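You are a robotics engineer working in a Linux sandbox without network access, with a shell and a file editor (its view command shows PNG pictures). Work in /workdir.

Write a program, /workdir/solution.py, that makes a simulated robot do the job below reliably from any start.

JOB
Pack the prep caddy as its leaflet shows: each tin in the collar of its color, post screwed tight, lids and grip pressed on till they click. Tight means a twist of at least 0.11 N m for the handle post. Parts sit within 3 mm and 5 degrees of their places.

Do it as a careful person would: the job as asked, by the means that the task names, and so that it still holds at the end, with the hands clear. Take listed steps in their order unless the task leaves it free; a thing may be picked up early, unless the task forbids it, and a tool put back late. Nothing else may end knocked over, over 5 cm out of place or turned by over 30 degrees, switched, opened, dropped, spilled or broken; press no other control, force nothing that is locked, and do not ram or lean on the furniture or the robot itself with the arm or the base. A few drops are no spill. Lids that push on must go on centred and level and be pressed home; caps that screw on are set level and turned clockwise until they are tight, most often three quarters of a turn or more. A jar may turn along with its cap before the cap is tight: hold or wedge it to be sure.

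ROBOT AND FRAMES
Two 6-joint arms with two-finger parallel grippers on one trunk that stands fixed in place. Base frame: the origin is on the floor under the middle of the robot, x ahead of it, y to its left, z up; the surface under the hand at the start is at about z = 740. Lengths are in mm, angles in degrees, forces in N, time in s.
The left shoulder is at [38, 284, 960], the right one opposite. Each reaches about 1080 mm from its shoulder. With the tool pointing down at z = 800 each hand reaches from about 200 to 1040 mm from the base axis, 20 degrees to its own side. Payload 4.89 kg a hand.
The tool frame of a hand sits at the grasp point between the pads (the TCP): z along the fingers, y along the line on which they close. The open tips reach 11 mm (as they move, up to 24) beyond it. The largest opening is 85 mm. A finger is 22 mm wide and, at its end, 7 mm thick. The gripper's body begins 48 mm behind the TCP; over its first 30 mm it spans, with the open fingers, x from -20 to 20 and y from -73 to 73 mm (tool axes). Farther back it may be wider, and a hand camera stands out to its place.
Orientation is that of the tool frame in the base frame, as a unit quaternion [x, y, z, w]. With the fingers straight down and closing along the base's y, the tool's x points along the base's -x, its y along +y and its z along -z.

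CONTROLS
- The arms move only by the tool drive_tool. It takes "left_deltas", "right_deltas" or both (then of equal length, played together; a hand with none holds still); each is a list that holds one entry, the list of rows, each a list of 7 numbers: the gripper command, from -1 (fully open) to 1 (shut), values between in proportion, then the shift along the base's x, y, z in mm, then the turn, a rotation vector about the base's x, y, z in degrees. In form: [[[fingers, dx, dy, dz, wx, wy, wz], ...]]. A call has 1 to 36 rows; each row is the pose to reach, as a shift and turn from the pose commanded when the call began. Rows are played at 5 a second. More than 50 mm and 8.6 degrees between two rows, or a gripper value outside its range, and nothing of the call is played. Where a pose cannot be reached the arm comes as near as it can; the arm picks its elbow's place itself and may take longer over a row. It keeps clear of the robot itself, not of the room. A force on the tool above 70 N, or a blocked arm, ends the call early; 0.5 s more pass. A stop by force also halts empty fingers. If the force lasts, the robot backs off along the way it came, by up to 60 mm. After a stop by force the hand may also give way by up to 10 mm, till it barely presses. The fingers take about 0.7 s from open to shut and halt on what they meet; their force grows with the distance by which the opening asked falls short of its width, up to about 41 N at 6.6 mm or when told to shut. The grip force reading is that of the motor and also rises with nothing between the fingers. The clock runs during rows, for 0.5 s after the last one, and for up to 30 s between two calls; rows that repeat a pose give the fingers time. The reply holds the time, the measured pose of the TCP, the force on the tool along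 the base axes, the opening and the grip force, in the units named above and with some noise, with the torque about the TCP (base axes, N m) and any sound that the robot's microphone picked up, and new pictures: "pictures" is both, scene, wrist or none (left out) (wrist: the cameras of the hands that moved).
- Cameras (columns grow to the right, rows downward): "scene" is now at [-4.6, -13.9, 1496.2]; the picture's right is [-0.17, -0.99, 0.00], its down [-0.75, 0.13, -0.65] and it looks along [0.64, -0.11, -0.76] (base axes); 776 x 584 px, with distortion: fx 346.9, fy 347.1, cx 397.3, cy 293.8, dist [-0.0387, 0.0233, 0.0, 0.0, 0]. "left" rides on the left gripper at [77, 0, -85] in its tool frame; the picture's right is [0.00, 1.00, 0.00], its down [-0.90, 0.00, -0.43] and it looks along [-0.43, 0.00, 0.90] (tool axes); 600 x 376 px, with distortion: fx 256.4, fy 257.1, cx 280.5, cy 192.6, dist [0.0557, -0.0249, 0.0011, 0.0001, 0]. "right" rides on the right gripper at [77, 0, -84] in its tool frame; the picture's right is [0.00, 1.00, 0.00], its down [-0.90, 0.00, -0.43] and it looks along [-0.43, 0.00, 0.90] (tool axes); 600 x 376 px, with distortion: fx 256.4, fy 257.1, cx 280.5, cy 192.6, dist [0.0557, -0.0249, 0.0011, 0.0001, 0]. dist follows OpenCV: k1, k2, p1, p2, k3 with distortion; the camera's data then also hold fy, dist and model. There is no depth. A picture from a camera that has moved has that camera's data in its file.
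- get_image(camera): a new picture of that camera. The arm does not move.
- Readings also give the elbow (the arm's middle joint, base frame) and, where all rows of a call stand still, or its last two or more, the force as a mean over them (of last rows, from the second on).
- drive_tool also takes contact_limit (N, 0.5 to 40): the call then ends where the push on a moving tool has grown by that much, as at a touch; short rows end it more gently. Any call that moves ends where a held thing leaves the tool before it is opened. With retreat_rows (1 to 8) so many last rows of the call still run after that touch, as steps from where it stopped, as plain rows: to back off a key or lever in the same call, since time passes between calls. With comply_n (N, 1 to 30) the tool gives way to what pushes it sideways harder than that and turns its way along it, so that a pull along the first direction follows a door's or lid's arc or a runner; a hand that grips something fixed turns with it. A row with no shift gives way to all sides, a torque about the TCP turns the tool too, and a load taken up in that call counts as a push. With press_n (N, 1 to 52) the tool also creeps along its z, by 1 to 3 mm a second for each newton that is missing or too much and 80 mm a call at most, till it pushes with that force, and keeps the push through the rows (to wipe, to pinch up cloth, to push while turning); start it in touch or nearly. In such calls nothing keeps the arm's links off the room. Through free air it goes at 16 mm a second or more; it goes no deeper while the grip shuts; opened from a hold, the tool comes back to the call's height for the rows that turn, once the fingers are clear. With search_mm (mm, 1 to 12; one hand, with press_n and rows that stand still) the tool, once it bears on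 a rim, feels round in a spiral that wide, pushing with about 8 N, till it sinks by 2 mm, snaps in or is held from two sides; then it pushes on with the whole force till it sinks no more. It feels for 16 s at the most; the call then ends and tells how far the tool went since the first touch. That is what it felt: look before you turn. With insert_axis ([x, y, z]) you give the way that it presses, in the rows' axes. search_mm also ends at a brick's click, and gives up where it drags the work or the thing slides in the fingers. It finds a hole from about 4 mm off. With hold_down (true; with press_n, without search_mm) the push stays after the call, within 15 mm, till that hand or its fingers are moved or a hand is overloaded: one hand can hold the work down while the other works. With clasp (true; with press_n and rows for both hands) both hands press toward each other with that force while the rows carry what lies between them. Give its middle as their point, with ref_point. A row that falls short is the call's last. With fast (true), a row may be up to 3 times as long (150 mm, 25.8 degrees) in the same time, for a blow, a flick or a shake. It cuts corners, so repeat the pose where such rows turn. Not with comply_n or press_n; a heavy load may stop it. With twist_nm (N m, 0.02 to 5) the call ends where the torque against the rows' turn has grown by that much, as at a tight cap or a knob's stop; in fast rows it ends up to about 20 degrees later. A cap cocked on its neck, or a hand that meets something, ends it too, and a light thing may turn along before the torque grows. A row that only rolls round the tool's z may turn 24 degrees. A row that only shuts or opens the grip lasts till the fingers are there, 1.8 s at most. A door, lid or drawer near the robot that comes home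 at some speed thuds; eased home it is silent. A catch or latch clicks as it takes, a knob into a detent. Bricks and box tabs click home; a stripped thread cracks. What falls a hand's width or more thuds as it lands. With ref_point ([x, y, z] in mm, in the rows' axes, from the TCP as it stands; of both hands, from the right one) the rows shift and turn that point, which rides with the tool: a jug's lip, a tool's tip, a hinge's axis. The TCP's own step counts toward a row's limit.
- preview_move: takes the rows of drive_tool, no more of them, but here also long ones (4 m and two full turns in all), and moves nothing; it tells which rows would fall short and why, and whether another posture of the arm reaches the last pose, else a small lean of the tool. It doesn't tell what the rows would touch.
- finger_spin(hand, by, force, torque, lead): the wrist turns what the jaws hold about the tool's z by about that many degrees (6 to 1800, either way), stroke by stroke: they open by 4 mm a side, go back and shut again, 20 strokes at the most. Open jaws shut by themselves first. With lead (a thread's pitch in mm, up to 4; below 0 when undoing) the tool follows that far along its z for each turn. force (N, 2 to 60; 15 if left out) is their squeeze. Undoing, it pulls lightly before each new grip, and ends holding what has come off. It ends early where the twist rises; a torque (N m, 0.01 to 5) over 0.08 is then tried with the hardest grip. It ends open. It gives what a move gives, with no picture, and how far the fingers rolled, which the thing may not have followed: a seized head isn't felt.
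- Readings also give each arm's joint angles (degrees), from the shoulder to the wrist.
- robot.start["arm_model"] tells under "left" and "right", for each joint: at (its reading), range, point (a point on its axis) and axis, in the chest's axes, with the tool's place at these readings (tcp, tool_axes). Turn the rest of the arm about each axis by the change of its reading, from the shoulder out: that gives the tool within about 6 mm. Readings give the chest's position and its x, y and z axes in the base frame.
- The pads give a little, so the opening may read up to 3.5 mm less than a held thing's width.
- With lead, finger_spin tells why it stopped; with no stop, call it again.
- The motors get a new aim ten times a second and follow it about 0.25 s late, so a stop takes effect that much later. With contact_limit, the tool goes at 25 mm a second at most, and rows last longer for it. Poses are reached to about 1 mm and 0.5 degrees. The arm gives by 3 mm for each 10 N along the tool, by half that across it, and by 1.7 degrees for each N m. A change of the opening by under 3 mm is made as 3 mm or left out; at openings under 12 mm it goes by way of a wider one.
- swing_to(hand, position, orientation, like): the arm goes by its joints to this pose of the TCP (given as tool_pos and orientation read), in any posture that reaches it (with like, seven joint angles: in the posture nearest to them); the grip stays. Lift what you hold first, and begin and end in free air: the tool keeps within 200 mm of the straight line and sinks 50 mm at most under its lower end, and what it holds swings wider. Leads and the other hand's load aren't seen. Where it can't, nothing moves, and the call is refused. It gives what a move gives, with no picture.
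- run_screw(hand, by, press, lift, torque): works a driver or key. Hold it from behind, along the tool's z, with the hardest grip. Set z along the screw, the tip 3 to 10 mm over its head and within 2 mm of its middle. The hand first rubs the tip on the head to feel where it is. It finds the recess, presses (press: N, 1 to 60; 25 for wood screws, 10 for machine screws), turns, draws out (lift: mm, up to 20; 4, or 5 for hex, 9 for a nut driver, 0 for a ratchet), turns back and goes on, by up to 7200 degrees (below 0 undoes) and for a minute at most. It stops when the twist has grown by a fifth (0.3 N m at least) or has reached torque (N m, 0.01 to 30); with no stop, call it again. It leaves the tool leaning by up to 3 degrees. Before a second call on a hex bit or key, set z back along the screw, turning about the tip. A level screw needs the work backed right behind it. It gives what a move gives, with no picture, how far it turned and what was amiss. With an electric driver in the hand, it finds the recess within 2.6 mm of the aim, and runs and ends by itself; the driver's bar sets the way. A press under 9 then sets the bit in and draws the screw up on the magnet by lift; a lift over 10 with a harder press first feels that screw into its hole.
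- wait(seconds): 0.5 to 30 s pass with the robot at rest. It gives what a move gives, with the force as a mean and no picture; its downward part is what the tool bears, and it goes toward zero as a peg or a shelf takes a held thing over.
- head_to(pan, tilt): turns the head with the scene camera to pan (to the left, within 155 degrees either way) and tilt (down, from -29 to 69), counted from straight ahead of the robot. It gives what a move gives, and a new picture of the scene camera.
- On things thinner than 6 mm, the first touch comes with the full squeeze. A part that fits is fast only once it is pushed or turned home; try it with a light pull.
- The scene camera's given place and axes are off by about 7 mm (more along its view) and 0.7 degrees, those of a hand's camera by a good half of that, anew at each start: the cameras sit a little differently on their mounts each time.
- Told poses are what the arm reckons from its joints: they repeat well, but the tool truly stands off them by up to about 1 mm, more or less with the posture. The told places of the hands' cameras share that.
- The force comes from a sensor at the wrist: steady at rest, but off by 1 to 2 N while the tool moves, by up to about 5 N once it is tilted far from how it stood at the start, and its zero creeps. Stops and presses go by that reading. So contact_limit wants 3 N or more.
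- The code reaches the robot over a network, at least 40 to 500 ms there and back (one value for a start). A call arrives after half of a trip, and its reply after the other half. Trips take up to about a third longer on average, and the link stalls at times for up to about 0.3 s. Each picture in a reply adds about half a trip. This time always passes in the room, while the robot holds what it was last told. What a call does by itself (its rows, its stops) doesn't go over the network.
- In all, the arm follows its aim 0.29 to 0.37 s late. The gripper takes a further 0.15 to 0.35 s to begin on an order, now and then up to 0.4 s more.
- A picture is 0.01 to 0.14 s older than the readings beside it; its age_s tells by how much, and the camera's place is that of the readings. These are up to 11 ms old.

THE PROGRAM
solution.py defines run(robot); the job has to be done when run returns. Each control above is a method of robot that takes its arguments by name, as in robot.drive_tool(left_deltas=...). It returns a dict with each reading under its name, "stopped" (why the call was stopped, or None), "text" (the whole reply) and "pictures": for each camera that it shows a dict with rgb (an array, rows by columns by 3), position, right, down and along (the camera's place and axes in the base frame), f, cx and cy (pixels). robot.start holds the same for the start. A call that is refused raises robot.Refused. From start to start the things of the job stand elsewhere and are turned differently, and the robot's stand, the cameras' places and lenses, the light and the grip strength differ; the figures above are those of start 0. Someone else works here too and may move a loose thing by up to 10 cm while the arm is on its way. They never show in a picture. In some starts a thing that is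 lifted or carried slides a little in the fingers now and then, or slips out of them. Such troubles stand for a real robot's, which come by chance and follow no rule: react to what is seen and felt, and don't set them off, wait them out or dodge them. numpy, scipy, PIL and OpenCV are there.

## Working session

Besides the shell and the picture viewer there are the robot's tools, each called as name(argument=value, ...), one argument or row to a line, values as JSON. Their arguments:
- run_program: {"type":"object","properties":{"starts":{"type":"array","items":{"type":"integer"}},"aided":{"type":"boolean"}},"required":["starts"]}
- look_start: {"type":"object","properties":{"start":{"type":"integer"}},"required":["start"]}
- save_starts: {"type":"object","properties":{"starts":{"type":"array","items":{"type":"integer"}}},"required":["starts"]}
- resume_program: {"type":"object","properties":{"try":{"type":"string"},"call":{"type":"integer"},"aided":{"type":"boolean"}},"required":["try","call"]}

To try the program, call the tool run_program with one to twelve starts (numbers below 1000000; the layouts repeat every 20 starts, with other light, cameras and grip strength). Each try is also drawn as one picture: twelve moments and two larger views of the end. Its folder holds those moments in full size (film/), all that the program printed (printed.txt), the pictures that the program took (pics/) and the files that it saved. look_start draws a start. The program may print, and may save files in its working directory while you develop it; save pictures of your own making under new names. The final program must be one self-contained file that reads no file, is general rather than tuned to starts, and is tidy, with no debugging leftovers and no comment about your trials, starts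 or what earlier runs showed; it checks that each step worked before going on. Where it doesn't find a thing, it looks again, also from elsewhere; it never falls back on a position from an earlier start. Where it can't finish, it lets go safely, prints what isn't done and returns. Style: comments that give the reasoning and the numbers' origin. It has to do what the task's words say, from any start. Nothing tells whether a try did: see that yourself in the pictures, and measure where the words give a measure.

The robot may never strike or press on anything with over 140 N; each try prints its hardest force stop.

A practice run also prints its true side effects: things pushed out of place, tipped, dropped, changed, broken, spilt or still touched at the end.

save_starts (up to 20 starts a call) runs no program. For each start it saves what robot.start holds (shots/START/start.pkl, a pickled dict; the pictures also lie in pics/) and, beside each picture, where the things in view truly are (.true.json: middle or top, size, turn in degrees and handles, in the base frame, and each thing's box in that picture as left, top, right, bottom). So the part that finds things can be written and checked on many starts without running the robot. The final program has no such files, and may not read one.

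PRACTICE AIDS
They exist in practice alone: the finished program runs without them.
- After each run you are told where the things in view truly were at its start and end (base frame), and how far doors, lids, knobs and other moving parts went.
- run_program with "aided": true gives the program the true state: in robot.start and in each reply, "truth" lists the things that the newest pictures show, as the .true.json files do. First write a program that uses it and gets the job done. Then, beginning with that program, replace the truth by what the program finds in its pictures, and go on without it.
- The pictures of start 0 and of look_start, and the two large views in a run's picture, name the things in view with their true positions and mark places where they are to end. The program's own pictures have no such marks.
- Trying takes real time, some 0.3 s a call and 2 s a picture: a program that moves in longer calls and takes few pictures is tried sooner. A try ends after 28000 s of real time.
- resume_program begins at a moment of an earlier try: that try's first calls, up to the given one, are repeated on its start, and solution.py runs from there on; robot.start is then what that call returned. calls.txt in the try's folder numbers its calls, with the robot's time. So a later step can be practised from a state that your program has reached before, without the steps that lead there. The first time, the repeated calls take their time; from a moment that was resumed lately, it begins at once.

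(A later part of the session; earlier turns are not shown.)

run_program(
  starts=[1012,1013,1014,1015,1016,1017,1018,1019,1001,1004],
)

```text
start 1012: the program ran to its end; ended at 842 s after 322 calls; force stops 0; side effects: none; picture: runs/020_start1012/film.png
truly, at the start (base frame, mm): tin of diced onion middle [881.0, 266.0, 769.0], turned 47.0 degrees; tin of diced poblano middle [814.0, 188.0, 775.0], turned -178.0 degrees; tin of diced chile middle [723.0, 245.0, 775.0], turned -90.0 degrees; tin of white beans middle [828.0, 425.0, 763.0], turned -180.0 degrees; tin of minced garlic middle [700.0, 165.0, 775.0], turned -45.0 degrees; window lid middle [638.0, -165.0, 758.0], turned -90.0 degrees; window lid middle [580.0, -240.0, 757.0], turned -23.0 degrees; window lid middle [843.0, -263.0, 758.0], turned 58.0 degrees; window lid middle [686.0, -339.0, 758.0], turned -13.0 degrees; window lid middle [838.0, -343.0, 758.0], turned 2.0 degrees; handle post middle [808.0, -155.0, 806.0], turned -90.0 degrees; ball grip middle [717.0, -152.0, 769.0], turned 61.0 degrees; prep caddy middle [723.0, 5.0, 767.0], turned -90.0 degrees; bamboo prep board middle [723.0, 5.0, 752.0], turned -90.0 degrees
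truly, at the end (base frame, mm): tin of diced onion middle [657.0, 5.0, 791.0], turned 75.0 degrees; tin of diced poblano middle [703.0, -57.0, 791.0], turned -178.0 degrees; tin of diced chile middle [777.0, -34.0, 791.0], turned -80.0 degrees; tin of white beans middle [777.0, 44.0, 791.0], turned 52.0 degrees; tin of minced garlic middle [703.0, 68.0, 791.0], turned -46.0 degrees; window lid middle [703.0, -57.0, 811.0], turned -90.0 degrees; window lid middle [777.0, -34.0, 811.0], turned -26.0 degrees; window lid middle [777.0, 44.0, 811.0], turned 57.0 degrees; window lid middle [657.0, 5.0, 811.0], turned -14.0 degrees; window lid middle [703.0, 68.0, 811.0], turned 2.0 degrees; handle post middle [723.0, 5.0, 823.0], turned -83.0 degrees; ball grip middle [723.0, 5.0, 884.0], turned 61.0 degrees
The caddy is packed.

start 1013: the program ran to its end; ended at 705 s after 306 calls; force stops 0; side effects: none; picture: runs/020_start1013/film.png
truly, at the start (base frame, mm): tin of diced onion middle [581.0, 373.0, 775.0], turned 92.0 degrees; tin of diced poblano middle [711.0, 181.0, 775.0], turned 156.0 degrees; tin of diced chile middle [652.0, 265.0, 775.0], turned -114.0 degrees; tin of white beans middle [736.0, 334.0, 775.0], turned -62.0 degrees; tin of minced garlic middle [575.0, 164.0, 775.0], turned -157.0 degrees; window lid middle [513.0, -153.0, 758.0], turned -4.0 degrees; window lid middle [519.0, -242.0, 758.0], turned -81.0 degrees; window lid middle [629.0, -326.0, 758.0], turned -121.0 degrees; window lid middle [505.0, -335.0, 758.0], turned 178.0 degrees; window lid middle [752.0, -328.0, 758.0], turned -49.0 degrees; handle post middle [708.0, -155.0, 806.0], turned -90.0 degrees; ball grip middle [632.0, -155.0, 769.0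], turned 104.0 degrees; prep caddy middle [623.0, 5.0, 767.0], turned -90.0 degrees; bamboo prep board middle [623.0, 5.0, 752.0], turned -90.0 degrees; caddy leaflet middle [868.0, 5.0, 873.0], turned -90.0 degrees
truly, at the end (base frame, mm): tin of diced onion middle [558.0, 5.0, 791.0], turned 92.0 degrees; tin of diced poblano middle [604.0, -57.0, 791.0], turned 156.0 degrees; tin of diced chile middle [677.0, -34.0, 791.0], turned -114.0 degrees; tin of white beans middle [677.0, 44.0, 791.0], turned -63.0 degrees; tin of minced garlic middle [603.0, 68.0, 791.0], turned -157.0 degrees; window lid middle [677.0, 44.0, 811.0], turned -4.0 degrees; window lid middle [603.0, 68.0, 811.0], turned -79.0 degrees; window lid middle [558.0, 5.0, 811.0], turned -121.0 degrees; window lid middle [677.0, -34.0, 811.0], turned 178.0 degrees; window lid middle [604.0, -57.0, 811.0], turned -50.0 degrees; handle post middle [623.0, 5.0, 823.0], turned -83.0 degrees; ball grip middle [623.0, 5.0, 884.0], turned 104.0 degrees
The caddy is packed.

start 1014: the program ran to its end; ended at 806 s after 317 calls; force stops 0; side effects: none; picture: runs/020_start1014/film.png
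truly, at the start (base frame, mm): tin of diced onion middle [738.0, 269.0, 775.0], turned -98.0 degrees; tin of diced poblano middle [840.0, 173.0, 775.0], turned -65.0 degrees; tin of diced chile middle [615.0, 325.0, 770.0], turned 132.0 degrees; tin of white beans middle [849.0, 281.0, 775.0], turned -93.0 degrees; tin of minced garlic middle [703.0, 125.0, 775.0], turned -90.0 degrees; window lid middle [688.0, -215.0, 758.0], turned -90.0 degrees; window lid middle [665.0, -295.0, 758.0], turned -160.0 degrees; window lid middle [662.0, -386.0, 758.0], turned -140.0 degrees; window lid middle [755.0, -429.0, 754.0], turned -21.0 degrees; window lid middle [909.0, -406.0, 754.0], turned -125.0 degrees; handle post middle [858.0, -205.0, 806.0], turned -90.0 degrees; ball grip middle [783.0, -243.0, 769.0], turned 4.0 degrees; prep caddy middle [773.0, -45.0, 767.0], turned -90.0 degrees; bamboo prep board middle [773.0, -45.0, 752.0], turned -90.0 degrees
truly, at the end (base frame, mm): tin of diced onion middle [707.0, -44.0, 791.0], turned -98.0 degrees; tin of diced poblano middle [753.0, -107.0, 791.0], turned -65.0 degrees; tin of diced chile middle [826.0, -83.0, 791.0], turned 135.0 degrees; tin of white beans middle [827.0, -6.0, 791.0], turned -93.0 degrees; tin of minced garlic middle [753.0, 18.0, 791.0], turned -90.0 degrees; window lid middle [753.0, -107.0, 811.0], turned -90.0 degrees; window lid middle [826.0, -83.0, 811.0], turned -160.0 degrees; window lid middle [707.0, -44.0, 811.0], turned -140.0 degrees; window lid middle [827.0, -6.0, 811.0], turned -68.0 degrees; window lid middle [753.0, 18.0, 811.0], turned -125.0 degrees; handle post middle [773.0, -45.0, 823.0], turned -83.0 degrees; ball grip middle [773.0, -45.0, 884.0], turned 4.0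 degrees
The caddy is packed.

start 1015: the program ran to its end; ended at 791 s after 326 calls; force stops 0; side effects: none; picture: runs/020_start1015/film.png
truly, at the start (base frame, mm): tin of diced onion middle [592.0, 355.0, 775.0], turned -131.0 degrees; tin of diced poblano middle [814.0, 190.0, 775.0], turned -40.0 degrees; tin of diced chile middle [679.0, 315.0, 775.0], turned 158.0 degrees; tin of white beans middle [823.0, 328.0, 775.0], turned 75.0 degrees; tin of minced garlic middle [714.0, 228.0, 775.0], turned -3.0 degrees; window lid middle [580.0, -156.0, 757.0], turned -93.0 degrees; window lid middle [622.0, -237.0, 758.0], turned 104.0 degrees; window lid middle [627.0, -332.0, 758.0], turned -177.0 degrees; window lid middle [715.0, -288.0, 758.0], turned 10.0 degrees; window lid middle [796.0, -359.0, 758.0], turned 85.0 degrees; handle post middle [808.0, -155.0, 806.0], turned -90.0 degrees; ball grip middle [748.0, -173.0, 769.0], turned 3.0 degrees; prep caddy middle [723.0, 5.0, 767.0], turned -90.0 degrees; bamboo prep board middle [723.0, 5.0, 752.0], turned -90.0 degrees
truly, at the end (base frame, mm): tin of diced onion middle [657.0, 5.0, 791.0], turned -134.0 degrees; tin of diced poblano middle [703.0, -58.0, 791.0], turned -41.0 degrees; tin of diced chile middle [776.0, -35.0, 791.0], turned 155.0 degrees; tin of white beans middle [777.0, 43.0, 791.0], turned 75.0 degrees; tin of minced garlic middle [703.0, 68.0, 791.0], turned -8.0 degrees; window lid middle [703.0, 68.0, 811.0], turned -94.0 degrees; window lid middle [777.0, 43.0, 811.0], turned 104.0 degrees; window lid middle [703.0, -58.0, 811.0], turned -177.0 degrees; window lid middle [657.0, 5.0, 811.0], turned 8.0 degrees; window lid middle [776.0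, -35.0, 811.0], turned 85.0 degrees; handle post middle [723.0, 5.0, 823.0], turned -84.0 degrees; ball grip middle [723.0, 5.0, 884.0], turned 3.0 degrees
Setback: it slipped out of the fingers.
The caddy is packed.

start 1016: the program ran to its end; ended at 861 s after 346 calls; force stops 0; side effects: none; picture: runs/020_start1016/film.png
truly, at the start (base frame, mm): tin of diced onion middle [890.0, 397.0, 775.0], turned -53.0 degrees; tin of diced poblano middle [838.0, 278.0, 775.0], turned -62.0 degrees; tin of diced chile middle [613.0, 366.0, 769.0], turned -28.0 degrees; tin of white beans middle [784.0, 405.0, 775.0], turned -67.0 degrees; tin of minced garlic middle [703.0, 225.0, 775.0], turned -90.0 degrees; window lid middle [656.0, -152.0, 758.0], turned -90.0 degrees; window lid middle [688.0, -269.0, 758.0], turned -37.0 degrees; window lid middle [761.0, -179.0, 758.0], turned -172.0 degrees; window lid middle [867.0, -187.0, 758.0], turned 31.0 degrees; window lid middle [921.0, -297.0, 754.0], turned 60.0 degrees; handle post middle [858.0, -105.0, 806.0], turned -90.0 degrees; ball grip middle [807.0, -98.0, 769.0], turned 31.0 degrees; prep caddy middle [773.0, 55.0, 767.0], turned -90.0 degrees; bamboo prep board middle [773.0, 55.0, 752.0], turned -90.0 degrees
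truly, at the end (base frame, mm): tin of diced onion middle [707.0, 55.0, 791.0], turned -50.0 degrees; tin of diced poblano middle [753.0, -7.0, 791.0], turned -62.0 degrees; tin of diced chile middle [827.0, 16.0, 791.0], turned -27.0 degrees; tin of white beans middle [826.0, 94.0, 791.0], turned -67.0 degrees; tin of minced garlic middle [753.0, 119.0, 791.0], turned -69.0 degrees; window lid middle [753.0, -7.0, 811.0], turned -90.0 degrees; window lid middle [826.0, 94.0, 811.0], turned -35.0 degrees; window lid middle [707.0, 55.0, 811.0], turned -172.0 degrees; window lid middle [827.0, 16.0, 811.0], turned 31.0 degrees; window lid middle [753.0, 119.0, 811.0], turned 59.0 degrees; handle post middle [773.0, 55.0, 823.0], turned -83.0 degrees; ball grip middle [773.0, 55.0, 884.0], turned 31.0 degrees
Setback: it slipped out of the fingers.
Setback: the lid is no longer where it was.
The caddy is packed.

start 1017: the program ran to its end; ended at 857 s after 344 calls; force stops 0; side effects: none; picture: runs/020_start1017/film.png
truly, at the start (base frame, mm): tin of diced onion middle [594.0, 320.0, 775.0], turned 127.0 degrees; tin of diced poblano middle [748.0, 225.0, 775.0], turned -90.0 degrees; tin of diced chile middle [761.0, 383.0, 775.0], turned -24.0 degrees; tin of white beans middle [653.0, 474.0, 764.0], turned -176.0 degrees; tin of minced garlic middle [619.0, 221.0, 775.0], turned 50.0 degrees; window lid middle [537.0, -274.0, 758.0], turned 11.0 degrees; window lid middle [546.0, -145.0, 758.0], turned 31.0 degrees; window lid middle [673.0, -180.0, 758.0], turned -90.0 degrees; window lid middle [618.0, -294.0, 758.0], turned 104.0 degrees; window lid middle [807.0, -279.0, 758.0], turned 46.0 degrees; handle post middle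 [758.0, -105.0, 806.0], turned -90.0 degrees; ball grip middle [769.0, -161.0, 769.0], turned 163.0 degrees; prep caddy middle [673.0, 55.0, 767.0], turned -90.0 degrees; bamboo prep board middle [673.0, 55.0, 752.0], turned -90.0 degrees
truly, at the end (base frame, mm): tin of diced onion middle [607.0, 55.0, 791.0], turned 127.0 degrees; tin of diced poblano middle [653.0, -8.0, 791.0], turned -90.0 degrees; tin of diced chile middle [727.0, 16.0, 791.0], turned -24.0 degrees; tin of white beans middle [727.0, 94.0, 791.0], turned 88.0 degrees; tin of minced garlic middle [653.0, 118.0, 791.0], turned 35.0 degrees; window lid middle [653.0, 118.0, 811.0], turned 6.0 degrees; window lid middle [653.0, -8.0, 811.0], turned 30.0 degrees; window lid middle [607.0, 55.0, 811.0], turned -90.0 degrees; window lid middle [727.0, 94.0, 811.0], turned 103.0 degrees; window lid middle [727.0, 16.0, 811.0], turned 46.0 degrees; handle post middle [673.0, 55.0, 823.0], turned -84.0 degrees; ball grip middle [673.0, 55.0, 884.0], turned 163.0 degrees
Setback: it slipped out of the fingers.
Setback: the yellow tin is no longer where it was.
The caddy is packed.

start 1018: the program ran to its end; ended at 821 s after 310 calls; force stops 0; side effects: none; picture: runs/020_start1018/film.png
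truly, at the start (base frame, mm): tin of diced onion middle [641.0, 292.0, 775.0], turned -48.0 degrees; tin of diced poblano middle [864.0, 167.0, 775.0], turned -94.0 degrees; tin of diced chile middle [773.0, 195.0, 775.0], turned -90.0 degrees; tin of white beans middle [931.0, 295.0, 770.0], turned -31.0 degrees; tin of minced garlic middle [703.0, 125.0, 775.0], turned -90.0 degrees; window lid middle [671.0, -250.0, 758.0], turned 29.0 degrees; window lid middle [671.0, -353.0, 758.0], turned -5.0 degrees; window lid middle [773.0, -280.0, 758.0], turned -90.0 degrees; window lid middle [768.0, -370.0, 758.0], turned -90.0 degrees; window lid middle [882.0, -360.0, 758.0], turned -109.0 degrees; handle post middle [858.0, -205.0, 806.0], turned -90.0 degrees; ball grip middle [863.0, -270.0, 769.0], turned -90.0 degrees; prep caddy middle [773.0, -45.0, 767.0], turned -90.0 degrees; bamboo prep board middle [773.0, -45.0, 752.0], turned -90.0 degrees
truly, at the end (base frame, mm): tin of diced onion middle [708.0, -44.0, 791.0], turned -48.0 degrees; tin of diced poblano middle [753.0, -108.0, 791.0], turned -94.0 degrees; tin of diced chile middle [827.0, -83.0, 791.0], turned -90.0 degrees; tin of white beans middle [827.0, -5.0, 791.0], turned -29.0 degrees; tin of minced garlic middle [754.0, 18.0, 791.0], turned -72.0 degrees; window lid middle [708.0, -44.0, 811.0], turned 27.0 degrees; window lid middle [753.0, -108.0, 811.0], turned -5.0 degrees; window lid middle [827.0, -5.0, 811.0], turned -90.0 degrees; window lid middle [754.0, 18.0, 811.0], turned -98.0 degrees; window lid middle [827.0, -83.0, 811.0], turned -109.0 degrees; handle post middle [774.0, -44.0, 823.0], turned -85.0 degrees; ball grip middle [774.0, -44.0, 884.0], turned -90.0 degrees
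The caddy is packed.

start 1019: the program ran to its end; ended at 737 s after 322 calls; force stops 0; side effects: none; picture: runs/020_start1019/film.png
truly, at the start (base frame, mm): tin of diced onion middle [627.0, 242.0, 775.0], turned 58.0 degrees; tin of diced poblano middle [798.0, 125.0, 775.0], turned -90.0 degrees; tin of diced chile middle [674.0, 321.0, 775.0], turned -164.0 degrees; tin of white beans middle [752.0, 242.0, 775.0], turned -40.0 degrees; tin of minced garlic middle [653.0, 125.0, 775.0], turned -90.0 degrees; window lid middle [568.0, -161.0, 754.0], turned 175.0 degrees; window lid middle [622.0, -372.0, 758.0], turned 84.0 degrees; window lid middle [827.0, -281.0, 758.0], turned -93.0 degrees; window lid middle [704.0, -395.0, 758.0], turned -41.0 degrees; window lid middle [633.0, -249.0, 758.0], turned 111.0 degrees; handle post middle [808.0, -205.0, 806.0], turned -90.0 degrees; ball grip middle [749.0, -201.0, 769.0], turned -37.0 degrees; prep caddy middle [723.0, -45.0, 767.0], turned -90.0 degrees; bamboo prep board middle [723.0, -45.0, 752.0], turned -90.0 degrees
truly, at the end (base frame, mm): tin of diced onion middle [658.0, -44.0, 791.0], turned 59.0 degrees; tin of diced poblano middle [703.0, -108.0, 791.0], turned -90.0 degrees; tin of diced chile middle [777.0, -84.0, 791.0], turned -146.0 degrees; tin of white beans middle [777.0, -5.0, 791.0], turned -40.0 degrees; tin of minced garlic middle [703.0, 18.0, 791.0], turned -90.0 degrees; window lid middle [777.0, -84.0, 811.0], turned 175.0 degrees; window lid middle [777.0, -5.0, 811.0], turned 84.0 degrees; window lid middle [703.0, -108.0, 811.0], turned -94.0 degrees; window lid middle [703.0, 18.0, 811.0], turned -41.0 degrees; window lid middle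 [658.0, -44.0, 811.0], turned 110.0 degrees; handle post middle [723.0, -45.0, 823.0], turned -86.0 degrees; ball grip middle [723.0, -45.0, 884.0], turned -37.0 degrees
Setback: the red tin is no longer where it was.
The caddy is packed.

start 1001: the program ran to its end; ended at 821 s after 324 calls; force stops 0; side effects: none; picture: runs/020_start1001/film.png
truly, at the start (base frame, mm): tin of diced onion middle [616.0, 255.0, 775.0], turned -105.0 degrees; tin of diced poblano middle [813.0, 235.0, 775.0], turned 9.0 degrees; tin of diced chile middle [674.0, 362.0, 775.0], turned -20.0 degrees; tin of white beans middle [772.0, 350.0, 775.0], turned 144.0 degrees; tin of minced garlic middle [653.0, 175.0, 775.0], turned -90.0 degrees; window lid middle [638.0, -165.0, 758.0], turned -90.0 degrees; window lid middle [638.0, -250.0, 758.0], turned -90.0 degrees; window lid middle [605.0, -349.0, 758.0], turned -116.0 degrees; window lid middle [762.0, -307.0, 758.0], turned -136.0 degrees; window lid middle [856.0, -355.0, 755.0], turned -41.0 degrees; handle post middle [808.0, -155.0, 806.0], turned -90.0 degrees; ball grip middle [795.0, -214.0, 769.0], turned 47.0 degrees; prep caddy middle [723.0, 5.0, 767.0], turned -90.0 degrees; bamboo prep board middle [723.0, 5.0, 752.0], turned -90.0 degrees
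truly, at the end (base frame, mm): tin of diced onion middle [657.0, 5.0, 791.0], turned -104.0 degrees; tin of diced poblano middle [703.0, -58.0, 791.0], turned 9.0 degrees; tin of diced chile middle [777.0, -34.0, 791.0], turned -20.0 degrees; tin of white beans middle [777.0, 44.0, 791.0], turned 144.0 degrees; tin of minced garlic middle [702.0, 67.0, 791.0], turned -71.0 degrees; window lid middle [702.0, 67.0, 811.0], turned -87.0 degrees; window lid middle [777.0, -34.0, 811.0], turned -90.0 degrees; window lid middle [703.0, -58.0, 811.0], turned -116.0 degrees; window lid middle [657.0, 5.0, 811.0], turned -136.0 degrees; window lid middle [777.0, 44.0, 811.0], turned -41.0 degrees; handle post middle [723.0, 5.0, 823.0], turned -84.0 degrees; ball grip middle [723.0, 5.0, 884.0], turned 47.0 degrees
Setback: the lid is no longer where it was.
The caddy is packed.

start 1004: the program ran to its end; ended at 822 s after 325 calls; force stops 0; side effects: none; picture: runs/020_start1004/film.png
truly, at the start (base frame, mm): tin of diced onion middle [636.0, 396.0, 775.0], turned 63.0 degrees; tin of diced poblano middle [848.0, 225.0, 775.0], turned -90.0 degrees; tin of diced chile middle [773.0, 295.0, 775.0], turned -90.0 degrees; tin of white beans middle [933.0, 369.0, 769.0], turned -146.0 degrees; tin of minced garlic middle [703.0, 225.0, 775.0], turned -90.0 degrees; window lid middle [701.0, -166.0, 758.0], turned 90.0 degrees; window lid middle [688.0, -270.0, 758.0], turned 55.0 degrees; window lid middle [773.0, -180.0, 758.0], turned -90.0 degrees; window lid middle [782.0, -278.0, 758.0], turned 25.0 degrees; window lid middle [885.0, -299.0, 758.0], turned -9.0 degrees; handle post middle [858.0, -105.0, 806.0], turned -90.0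 degrees; ball grip middle [863.0, -170.0, 769.0], turned -90.0 degrees; prep caddy middle [773.0, 55.0, 767.0], turned -90.0 degrees; bamboo prep board middle [773.0, 55.0, 752.0], turned -90.0 degrees
truly, at the end (base frame, mm): tin of diced onion middle [708.0, 55.0, 791.0], turned 69.0 degrees; tin of diced poblano middle [753.0, -8.0, 791.0], turned -90.0 degrees; tin of diced chile middle [827.0, 16.0, 791.0], turned -90.0 degrees; tin of white beans middle [827.0, 94.0, 791.0], turned -148.0 degrees; tin of minced garlic middle [753.0, 119.0, 791.0], turned -71.0 degrees; window lid middle [827.0, 94.0, 811.0], turned 89.0 degrees; window lid middle [753.0, -8.0, 811.0], turned 55.0 degrees; window lid middle [753.0, 119.0, 811.0], turned -92.0 degrees; window lid middle [708.0, 55.0, 811.0], turned 25.0 degrees; window lid middle [827.0, 16.0, 811.0], turned -9.0 degrees; handle post middle [773.0, 55.0, 823.0], turned -85.0 degrees; ball grip middle [773.0, 55.0, 884.0], turned -90.0 degrees
Setback: the purple tin is no longer where it was.
The caddy is packed.
```

```bash
cd /workdir; cmp solution.py dev/core.py && cmp solution.py runs/020_start1004/solution.py && echo "solution.py is the clean build that was tried"; ls runs/020_start1016; head -5 runs/020_start1016/calls.txt | cut -c1-220; grep -n -i "spin\|press_n\|snap\|click" runs/020_start1016/calls.txt | cut -c1-260 | head -20
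```

```text
solution.py is the clean build that was tried
calls.txt
film
film.png
pics
printed.txt
solution.py
1 2.7 s drive_tool
2 5.3 s drive_tool
3 6.6 s head_to
4 12.3 s drive_tool
5 12.4 s get_image
314:314 745.0 s finger_spin
315:315 791.4 s finger_spin
```

View /workdir/runs/020_start1016/film.png

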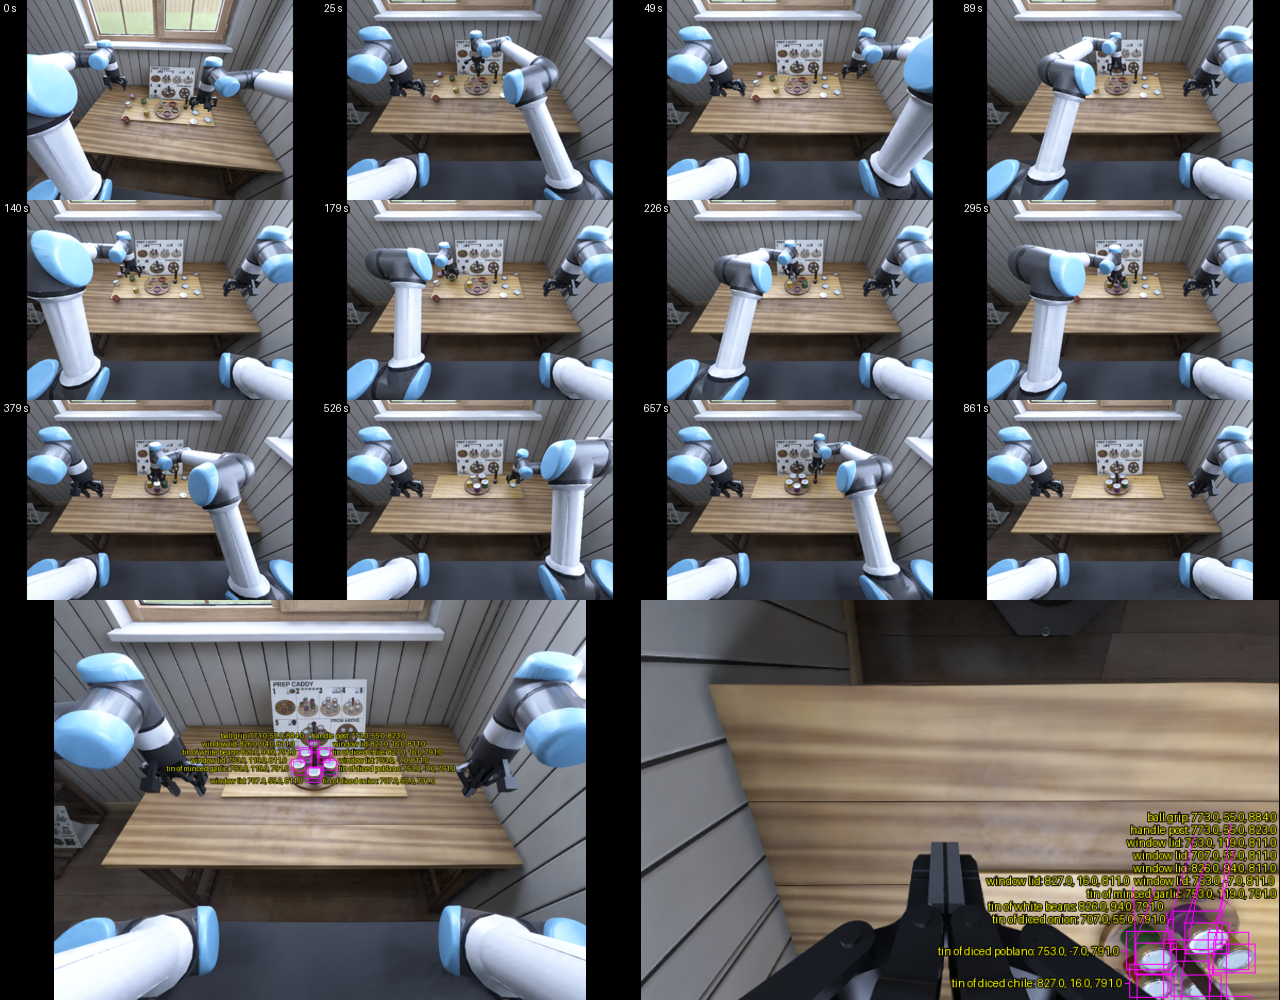

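```bash
cd /workdir && for d in runs/019_*; do echo "$(basename $d) snaps $(grep -c -E 'snap|click' $d/log.txt) torque-stops $(grep -c 'rose to the torque' $d/log.txt) cracks $(grep -c -i crack $d/log.txt) thuds $(grep -c -i thud $d/log.txt)"; done
```

```text
019_start60 snaps 6 torque-stops 1 cracks 0 thuds 0
019_start62 snaps 6 torque-stops 1 cracks 0 thuds 0
019_start63 snaps 6 torque-stops 1 cracks 0 thuds 0
019_start65 snaps 6 torque-stops 1 cracks 0 thuds 0
019_start66 snaps 6 torque-stops 1 cracks 0 thuds 0
019_start67 snaps 6 torque-stops 1 cracks 0 thuds 0
019_start69 snaps 6 torque-stops 1 cracks 0 thuds 0
019_start71 snaps 6 torque-stops 1 cracks 0 thuds 0
```

run_program(
  starts=[2000,2002,2003,2005,2006,2007,2008,2009,2010,2011],
)

```text
start 2000: the program ran to its end; ended at 919 s after 336 calls; force stops 0; side effects: none; picture: runs/021_start2000/film.png
truly, at the start (base frame, mm): tin of diced onion middle [542.0, 223.0, 775.0], turned 20.0 degrees; tin of diced poblano middle [649.0, 117.0, 775.0], turned 137.0 degrees; tin of diced chile middle [623.0, 195.0, 775.0], turned -90.0 degrees; tin of white beans middle [756.0, 285.0, 775.0], turned -37.0 degrees; tin of minced garlic middle [553.0, 125.0, 775.0], turned -90.0 degrees; window lid middle [468.0, -233.0, 754.0], turned 174.0 degrees; window lid middle [475.0, -369.0, 755.0], turned -16.0 degrees; window lid middle [623.0, -280.0, 758.0], turned -90.0 degrees; window lid middle [558.0, -428.0, 754.0], turned 82.0 degrees; window lid middle [671.0, -365.0, 758.0], turned -34.0 degrees; handle post middle [708.0, -205.0, 806.0], turned -90.0 degrees; ball grip middle [713.0, -270.0, 769.0], turned -90.0 degrees; prep caddy middle [623.0, -45.0, 767.0], turned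 -90.0 degrees; bamboo prep board middle [623.0, -45.0, 752.0], turned -90.0 degrees
truly, at the end (base frame, mm): tin of diced onion middle [557.0, -44.0, 791.0], turned 19.0 degrees; tin of diced poblano middle [603.0, -108.0, 791.0], turned 137.0 degrees; tin of diced chile middle [677.0, -83.0, 791.0], turned -90.0 degrees; tin of white beans middle [677.0, -5.0, 791.0], turned -38.0 degrees; tin of minced garlic middle [603.0, 19.0, 791.0], turned -90.0 degrees; window lid middle [677.0, -83.0, 811.0], turned 174.0 degrees; window lid middle [603.0, 19.0, 811.0], turned -14.0 degrees; window lid middle [557.0, -44.0, 811.0], turned -90.0 degrees; window lid middle [677.0, -5.0, 811.0], turned 37.0 degrees; window lid middle [603.0, -108.0, 811.0], turned -34.0 degrees; handle post middle [623.0, -44.0, 823.0], turned -83.0 degrees; ball grip middle [623.0, -44.0, 884.0], turned -89.0 degrees
Setback: it slipped out of the fingers.
The caddy is packed.

start 2002: the program ran to its end; ended at 980 s after 359 calls; force stops 0; side effects: none; picture: runs/021_start2002/film.png
truly, at the start (base frame, mm): tin of diced onion middle [831.0, 242.0, 775.0], turned 124.0 degrees; tin of diced poblano middle [864.0, 95.0, 775.0], turned 89.0 degrees; tin of diced chile middle [754.0, 215.0, 775.0], turned 97.0 degrees; tin of white beans middle [964.0, 184.0, 763.0], turned -81.0 degrees; tin of minced garlic middle [703.0, 75.0, 775.0], turned -90.0 degrees; window lid middle [626.0, -264.0, 756.0], turned 69.0 degrees; window lid middle [750.0, -336.0, 758.0], turned -164.0 degrees; window lid middle [658.0, -437.0, 758.0], turned -78.0 degrees; window lid middle [896.0, -468.0, 754.0], turned 147.0 degrees; window lid middle [886.0, -370.0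, 758.0], turned 40.0 degrees; handle post middle [858.0, -255.0, 806.0], turned -90.0 degrees; ball grip middle [776.0, -264.0, 769.0], turned -68.0 degrees; prep caddy middle [773.0, -95.0, 767.0], turned -90.0 degrees; bamboo prep board middle [773.0, -95.0, 752.0], turned -90.0 degrees
truly, at the end (base frame, mm): tin of diced onion middle [708.0, -96.0, 791.0], turned 124.0 degrees; tin of diced poblano middle [754.0, -158.0, 791.0], turned 89.0 degrees; tin of diced chile middle [828.0, -134.0, 791.0], turned 97.0 degrees; tin of white beans middle [827.0, -56.0, 791.0], turned -139.0 degrees; tin of minced garlic middle [753.0, -33.0, 791.0], turned -90.0 degrees; window lid middle [827.0, -56.0, 811.0], turned 68.0 degrees; window lid middle [828.0, -134.0, 811.0], turned -164.0 degrees; window lid middle [754.0, -158.0, 811.0], turned -78.0 degrees; window lid middle [753.0, -33.0, 811.0], turned -117.0 degrees; window lid middle [708.0, -96.0, 811.0], turned 40.0 degrees; handle post middle [774.0, -95.0, 823.0], turned -85.0 degrees; ball grip middle [774.0, -95.0, 884.0], turned -68.0 degrees
Setback: it slipped out of the fingers.
The caddy is packed.

start 2003: the program ran to its end; ended at 779 s after 320 calls; force stops 0; side effects: none; picture: runs/021_start2003/film.png
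truly, at the start (base frame, mm): tin of diced onion middle [576.0, 347.0, 769.0], turned -89.0 degrees; tin of diced poblano middle [690.0, 146.0, 775.0], turned -77.0 degrees; tin of diced chile middle [687.0, 344.0, 769.0], turned -24.0 degrees; tin of white beans middle [720.0, 222.0, 775.0], turned 31.0 degrees; tin of minced garlic middle [569.0, 159.0, 775.0], turned -73.0 degrees; window lid middle [521.0, -200.0, 758.0], turned -178.0 degrees; window lid middle [489.0, -377.0, 758.0], turned -92.0 degrees; window lid middle [774.0, -361.0, 754.0], turned -63.0 degrees; window lid middle [630.0, -303.0, 758.0], turned 117.0 degrees; window lid middle [692.0, -383.0, 758.0], turned -176.0 degrees; handle post middle [708.0, -205.0, 806.0], turned -90.0 degrees; ball grip middle [653.0, -202.0, 769.0], turned 34.0 degrees; prep caddy middle [623.0, -45.0, 767.0], turned -90.0 degrees; bamboo prep board middle [623.0, -45.0, 752.0], turned -90.0 degrees; caddy leaflet middle [881.0, -89.0, 873.0], turned -91.0 degrees
truly, at the end (base frame, mm): tin of diced onion middle [558.0, -44.0, 791.0], turned -90.0 degrees; tin of diced poblano middle [603.0, -107.0, 791.0], turned -77.0 degrees; tin of diced chile middle [678.0, -83.0, 791.0], turned -25.0 degrees; tin of white beans middle [677.0, -6.0, 791.0], turned 30.0 degrees; tin of minced garlic middle [603.0, 19.0, 791.0], turned -73.0 degrees; window lid middle [558.0, -44.0, 811.0], turned -179.0 degrees; window lid middle [678.0, -83.0, 811.0], turned -92.0 degrees; window lid middle [603.0, 19.0, 811.0], turned -62.0 degrees; window lid middle [603.0, -107.0, 811.0], turned 118.0 degrees; window lid middle [677.0, -6.0, 811.0], turned -176.0 degrees; handle post middle [624.0, -45.0, 823.0], turned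 -84.0 degrees; ball grip middle [624.0, -45.0, 884.0], turned 34.0 degrees
The caddy is packed.

start 2005: the program ran to its end; ended at 963 s after 346 calls; force stops 0; side effects: none; picture: runs/021_start2005/film.png
truly, at the start (base frame, mm): tin of diced onion middle [604.0, 309.0, 775.0], turned -81.0 degrees; tin of diced poblano middle [656.0, 178.0, 775.0], turned -89.0 degrees; tin of diced chile middle [435.0, 229.0, 763.0], turned 88.0 degrees; tin of white beans middle [717.0, 275.0, 775.0], turned 36.0 degrees; tin of minced garlic middle [570.0, 200.0, 775.0], turned 160.0 degrees; window lid middle [630.0, -323.0, 758.0], turned -56.0 degrees; window lid middle [514.0, -238.0, 758.0], turned -13.0 degrees; window lid middle [705.0, -227.0, 758.0], turned -138.0 degrees; window lid middle [521.0, -343.0, 758.0], turned -76.0 degrees; window lid middle [708.0, -305.0, 758.0], turned -90.0 degrees; handle post middle [708.0, -155.0, 806.0], turned -90.0 degrees; ball grip middle [575.0, -162.0, 769.0], turned -153.0 degrees; prep caddy middle [623.0, 5.0, 767.0], turned -90.0 degrees; bamboo prep board middle [623.0, 5.0, 752.0], turned -90.0 degrees
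truly, at the end (base frame, mm): tin of diced onion middle [557.0, 6.0, 791.0], turned -81.0 degrees; tin of diced poblano middle [604.0, -57.0, 791.0], turned -86.0 degrees; tin of diced chile middle [677.0, -34.0, 791.0], turned -111.0 degrees; tin of white beans middle [677.0, 44.0, 791.0], turned 36.0 degrees; tin of minced garlic middle [604.0, 69.0, 791.0], turned 159.0 degrees; window lid middle [677.0, -34.0, 811.0], turned -55.0 degrees; window lid middle [557.0, 6.0, 811.0], turned -14.0 degrees; window lid middle [677.0, 44.0, 811.0], turned -139.0 degrees; window lid middle [604.0, -57.0, 811.0], turned -76.0 degrees; window lid middle [604.0, 69.0, 811.0], turned -91.0 degrees; handle post middle [623.0, 6.0, 823.0], turned -83.0 degrees; ball grip middle [623.0, 6.0, 884.0], turned -153.0 degrees
Setback: the green tin is no longer where it was.
The caddy is packed.

start 2006: the program ran to its end; ended at 1140 s after 420 calls; force stops 0; side effects: none; picture: runs/021_start2006/film.png
truly, at the start (base frame, mm): tin of diced onion middle [516.0, 216.0, 770.0], turned -35.0 degrees; tin of diced poblano middle [776.0, 142.0, 775.0], turned -93.0 degrees; tin of diced chile middle [673.0, 195.0, 775.0], turned -90.0 degrees; tin of white beans middle [775.0, 307.0, 775.0], turned -77.0 degrees; tin of minced garlic middle [603.0, 125.0, 775.0], turned -90.0 degrees; window lid middle [588.0, -215.0, 758.0], turned -90.0 degrees; window lid middle [527.0, -325.0, 756.0], turned 113.0 degrees; window lid middle [673.0, -280.0, 758.0], turned -90.0 degrees; window lid middle [650.0, -397.0, 758.0], turned -137.0 degrees; window lid middle [734.0, -401.0, 758.0], turned -170.0 degrees; handle post middle [758.0, -205.0, 806.0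], turned -90.0 degrees; ball grip middle [735.0, -254.0, 769.0], turned -174.0 degrees; prep caddy middle [673.0, -45.0, 767.0], turned -90.0 degrees; bamboo prep board middle [673.0, -45.0, 752.0], turned -90.0 degrees; caddy leaflet middle [930.0, -28.0, 873.0], turned -89.0 degrees
truly, at the end (base frame, mm): tin of diced onion middle [608.0, -45.0, 791.0], turned -26.0 degrees; tin of diced poblano middle [653.0, -107.0, 791.0], turned -74.0 degrees; tin of diced chile middle [727.0, -84.0, 791.0], turned -90.0 degrees; tin of white beans middle [727.0, -6.0, 791.0], turned -77.0 degrees; tin of minced garlic middle [652.0, 17.0, 791.0], turned -77.0 degrees; window lid middle [727.0, -6.0, 811.0], turned -93.0 degrees; window lid middle [652.0, 17.0, 811.0], turned 120.0 degrees; window lid middle [727.0, -84.0, 811.0], turned -90.0 degrees; window lid middle [608.0, -45.0, 811.0], turned -136.0 degrees; window lid middle [653.0, -107.0, 811.0], turned -174.0 degrees; handle post middle [673.0, -45.0, 823.0], turned -83.0 degrees; ball grip middle [673.0, -45.0, 884.0], turned 78.0 degrees
Setback: a move ended early: the tool fell short.
Setback: a move ended early: the tool fell short.
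Setback: the lid is no longer where it was.
Setback: it slipped out of the fingers.
Setback: the fingers met something beside the grip.
The caddy is packed.

start 2007: the program ran to its end; ended at 837 s after 334 calls; force stops 0; side effects: none; picture: runs/021_start2007/film.png
truly, at the start (base frame, mm): tin of diced onion middle [437.0, 267.0, 764.0], turned -91.0 degrees; tin of diced poblano middle [698.0, 175.0, 775.0], turned -90.0 degrees; tin of diced chile middle [623.0, 245.0, 775.0], turned -90.0 degrees; tin of white beans middle [730.0, 315.0, 775.0], turned -94.0 degrees; tin of minced garlic middle [553.0, 175.0, 775.0], turned -90.0 degrees; window lid middle [585.0, -314.0, 758.0], turned -18.0 degrees; window lid middle [501.0, -303.0, 758.0], turned -25.0 degrees; window lid middle [623.0, -230.0, 758.0], turned -90.0 degrees; window lid middle [665.0, -348.0, 758.0], turned -98.0 degrees; window lid middle [751.0, -327.0, 758.0], turned 176.0 degrees; handle post middle [708.0, -155.0, 806.0], turned -90.0 degrees; ball grip middle [713.0, -220.0, 769.0], turned -90.0 degrees; caddy leaflet middle [868.0, 5.0, 873.0], turned -90.0 degrees; prep caddy middle [623.0, 5.0, 767.0], turned -90.0 degrees; bamboo prep board middle [623.0, 5.0, 752.0], turned -90.0 degrees
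truly, at the end (base frame, mm): tin of diced onion middle [557.0, 6.0, 791.0], turned -18.0 degrees; tin of diced poblano middle [603.0, -58.0, 791.0], turned -90.0 degrees; tin of diced chile middle [677.0, -33.0, 791.0], turned -90.0 degrees; tin of white beans middle [677.0, 44.0, 791.0], turned -94.0 degrees; tin of minced garlic middle [603.0, 68.0, 791.0], turned -90.0 degrees; window lid middle [677.0, 44.0, 811.0], turned -18.0 degrees; window lid middle [603.0, 68.0, 811.0], turned -25.0 degrees; window lid middle [557.0, 6.0, 811.0], turned -90.0 degrees; window lid middle [677.0, -33.0, 811.0], turned -98.0 degrees; window lid middle [603.0, -58.0, 811.0], turned 177.0 degrees; handle post middle [623.0, 5.0, 823.0], turned -83.0 degrees; ball grip middle [623.0, 5.0, 884.0], turned -90.0 degrees
The caddy is packed.

start 2008: the program ran to its end; ended at 699 s after 310 calls; force stops 0; side effects: none; picture: runs/021_start2008/film.png
truly, at the start (base frame, mm): tin of diced onion middle [572.0, 321.0, 775.0], turned 28.0 degrees; tin of diced poblano middle [748.0, 175.0, 775.0], turned -90.0 degrees; tin of diced chile middle [546.0, 235.0, 775.0], turned 168.0 degrees; tin of white beans middle [795.0, 330.0, 775.0], turned 30.0 degrees; tin of minced garlic middle [634.0, 171.0, 775.0], turned 44.0 degrees; window lid middle [588.0, -165.0, 758.0], turned -90.0 degrees; window lid middle [548.0, -245.0, 758.0], turned -2.0 degrees; window lid middle [521.0, -170.0, 754.0], turned -95.0 degrees; window lid middle [626.0, -358.0, 758.0], turned 26.0 degrees; window lid middle [784.0, -310.0, 758.0], turned -63.0 degrees; handle post middle [758.0, -155.0, 806.0], turned -90.0 degrees; ball grip middle [689.0, -210.0, 769.0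], turned -109.0 degrees; prep caddy middle [673.0, 5.0, 767.0], turned -90.0 degrees; bamboo prep board middle [673.0, 5.0, 752.0], turned -90.0 degrees; caddy leaflet middle [928.0, -2.0, 873.0], turned -88.0 degrees
truly, at the end (base frame, mm): tin of diced onion middle [608.0, 5.0, 791.0], turned 28.0 degrees; tin of diced poblano middle [653.0, -58.0, 791.0], turned -90.0 degrees; tin of diced chile middle [727.0, -34.0, 791.0], turned 168.0 degrees; tin of white beans middle [727.0, 44.0, 791.0], turned 29.0 degrees; tin of minced garlic middle [653.0, 68.0, 791.0], turned 44.0 degrees; window lid middle [727.0, 44.0, 811.0], turned -90.0 degrees; window lid middle [727.0, -34.0, 811.0], turned -2.0 degrees; window lid middle [653.0, 68.0, 811.0], turned -96.0 degrees; window lid middle [653.0, -58.0, 811.0], turned 26.0 degrees; window lid middle [608.0, 5.0, 811.0], turned -63.0 degrees; handle post middle [673.0, 5.0, 823.0], turned -84.0 degrees; ball grip middle [673.0, 5.0, 884.0], turned -109.0 degrees
The caddy is packed.

start 2009: the program ran to its end; ended at 1920 s after 743 calls; force stops 0; side effects: none; picture: runs/021_start2009/film.png
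truly, at the start (base frame, mm): tin of diced onion middle [502.0, 274.0, 775.0], turned -180.0 degrees; tin of diced poblano middle [716.0, 157.0, 775.0], turned 36.0 degrees; tin of diced chile middle [633.0, 346.0, 769.0], turned 134.0 degrees; tin of white beans middle [813.0, 314.0, 764.0], turned -96.0 degrees; tin of minced garlic middle [553.0, 125.0, 775.0], turned -90.0 degrees; window lid middle [492.0, -397.0, 756.0], turned 102.0 degrees; window lid middle [499.0, -261.0, 758.0], turned 145.0 degrees; window lid middle [623.0, -280.0, 758.0], turned -90.0 degrees; window lid middle [618.0, -370.0, 758.0], turned -90.0 degrees; window lid middle [707.0, -388.0, 758.0], turned -139.0 degrees; handle post middle [708.0, -205.0, 806.0], turned -90.0 degrees; ball grip middle [713.0, -270.0, 769.0], turned -90.0 degrees; prep caddy middle [623.0, -45.0, 767.0], turned -90.0 degrees; bamboo prep board middle [623.0, -45.0, 752.0], turned -90.0 degrees; caddy leaflet middle [877.0, 18.0, 873.0], turned -92.0 degrees
truly, at the end (base frame, mm): tin of diced onion middle [677.0, -6.0, 791.0], turned 105.0 degrees; tin of diced poblano middle [603.0, -108.0, 791.0], turned 36.0 degrees; tin of diced chile middle [676.0, -85.0, 791.0], turned 132.0 degrees; tin of white beans middle [976.0, 263.0, 764.0], turned 0.0 degrees; tin of minced garlic middle [603.0, 18.0, 791.0], turned -90.0 degrees; window lid middle [492.0, -397.0, 756.0], turned 102.0 degrees; window lid middle [402.0, -7.0, 746.0], turned 154.0 degrees; window lid middle [623.0, -280.0, 758.0], turned -90.0 degrees; window lid middle [618.0, -370.0, 758.0], turned -90.0 degrees; window lid middle [707.0, -388.0, 758.0], turned -139.0 degrees; handle post middle [708.0, -205.0, 806.0], turned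 -90.0 degrees; ball grip middle [713.0, -270.0, 769.0], turned -90.0 degrees
Setback: it slipped out of the fingers.
Setback: it slipped out of the fingers.
Setback: it slipped out of the fingers.
Setback: a tin is nowhere to be seen.
Setback: nothing was met on the way down.
Setback: nothing was met on the way down.
Setback: nothing was met on the way down.
Setback: nothing was met on the way down.
Setback: nothing was met on the way down.
Setback: nothing was met on the way down.
Setback: nothing was met on the way down.
Setback: nothing was met on the way down.
Setback: nothing was met on the way down.
Setback: nothing was met on the way down.
Setback: nothing was met on the way down.
Setback: nothing was met on the way down.
Setback: nothing was met on the way down.
Setback: nothing was met on the way down.
Setback: nothing was met on the way down.
Setback: nothing was met on the way down.
Setback: nothing was met on the way down.
Setback: nothing was met on the way down.
Setback: nothing was met on the way down.
Setback: nothing was met on the way down.
Not done: the lid of the purple collar.
Not done: the lid of the green collar.
Not done: the lid of the red collar.
Not done: the lid of the white collar.
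Not done: the lid of the yellow collar.
Not done: the post.
Not done: the grip.

start 2010: the program ran to its end; ended at 780 s after 312 calls; force stops 0; side effects: none; picture: runs/021_start2010/film.png
truly, at the start (base frame, mm): tin of diced onion middle [626.0, 335.0, 775.0], turned -3.0 degrees; tin of diced poblano middle [724.0, 273.0, 775.0], turned 93.0 degrees; tin of diced chile middle [709.0, 412.0, 775.0], turned -57.0 degrees; tin of white beans middle [463.0, 219.0, 769.0], turned 10.0 degrees; tin of minced garlic middle [577.0, 246.0, 775.0], turned -73.0 degrees; window lid middle [538.0, -115.0, 758.0], turned -90.0 degrees; window lid middle [542.0, -309.0, 758.0], turned 73.0 degrees; window lid middle [487.0, -188.0, 758.0], turned -81.0 degrees; window lid middle [573.0, -225.0, 758.0], turned 65.0 degrees; window lid middle [749.0, -304.0, 756.0], turned -49.0 degrees; handle post middle [708.0, -105.0, 806.0], turned -90.0 degrees; ball grip middle [694.0, -157.0, 769.0], turned -146.0 degrees; prep caddy middle [623.0, 55.0, 767.0], turned -90.0 degrees; bamboo prep board middle [623.0, 55.0, 752.0], turned -90.0 degrees; caddy leaflet middle [871.0, 93.0, 873.0], turned -91.0 degrees
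truly, at the end (base frame, mm): tin of diced onion middle [557.0, 55.0, 791.0], turned -7.0 degrees; tin of diced poblano middle [603.0, -8.0, 791.0], turned 93.0 degrees; tin of diced chile middle [677.0, 16.0, 791.0], turned -57.0 degrees; tin of white beans middle [677.0, 95.0, 791.0], turned 8.0 degrees; tin of minced garlic middle [603.0, 118.0, 791.0], turned -73.0 degrees; window lid middle [557.0, 55.0, 811.0], turned -90.0 degrees; window lid middle [677.0, 95.0, 811.0], turned 75.0 degrees; window lid middle [603.0, -8.0, 811.0], turned -80.0 degrees; window lid middle [677.0, 16.0, 811.0], turned 65.0 degrees; window lid middle [603.0, 118.0, 811.0], turned -48.0 degrees; handle post middle [623.0, 55.0, 823.0], turned -84.0 degrees; ball grip middle [623.0, 55.0, 884.0], turned -146.0 degrees
The caddy is packed.

start 2011: the program ran to its end; ended at 850 s after 330 calls; force stops 0; side effects: none; picture: runs/021_start2011/film.png
truly, at the start (base frame, mm): tin of diced onion middle [577.0, 284.0, 775.0], turned 125.0 degrees; tin of diced poblano middle [650.0, 119.0, 775.0], turned 50.0 degrees; tin of diced chile middle [531.0, 207.0, 775.0], turned -102.0 degrees; tin of white beans middle [436.0, 287.0, 763.0], turned -86.0 degrees; tin of minced garlic middle [553.0, 125.0, 775.0], turned -90.0 degrees; window lid middle [492.0, -210.0, 758.0], turned -171.0 degrees; window lid middle [623.0, -295.0, 758.0], turned 119.0 degrees; window lid middle [539.0, -399.0, 758.0], turned -15.0 degrees; window lid middle [656.0, -408.0, 758.0], turned 78.0 degrees; window lid middle [744.0, -353.0, 758.0], turned -7.0 degrees; handle post middle [708.0, -205.0, 806.0], turned -90.0 degrees; ball grip middle [713.0, -270.0, 769.0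], turned -90.0 degrees; prep caddy middle [623.0, -45.0, 767.0], turned -90.0 degrees
truly, at the end (base frame, mm): tin of diced onion middle [558.0, -45.0, 791.0], turned 125.0 degrees; tin of diced poblano middle [603.0, -108.0, 791.0], turned 50.0 degrees; tin of diced chile middle [677.0, -84.0, 791.0], turned -102.0 degrees; tin of white beans middle [677.0, -6.0, 791.0], turned -48.0 degrees; tin of minced garlic middle [603.0, 18.0, 791.0], turned -90.0 degrees; window lid middle [558.0, -45.0, 811.0], turned -171.0 degrees; window lid middle [603.0, -108.0, 811.0], turned 119.0 degrees; window lid middle [677.0, -6.0, 811.0], turned -15.0 degrees; window lid middle [603.0, 18.0, 811.0], turned 78.0 degrees; window lid middle [677.0, -84.0, 811.0], turned -7.0 degrees; handle post middle [623.0, -45.0, 823.0], turned -85.0 degrees; ball grip middle [623.0, -45.0, 884.0], turned -90.0 degrees
The caddy is packed.
```

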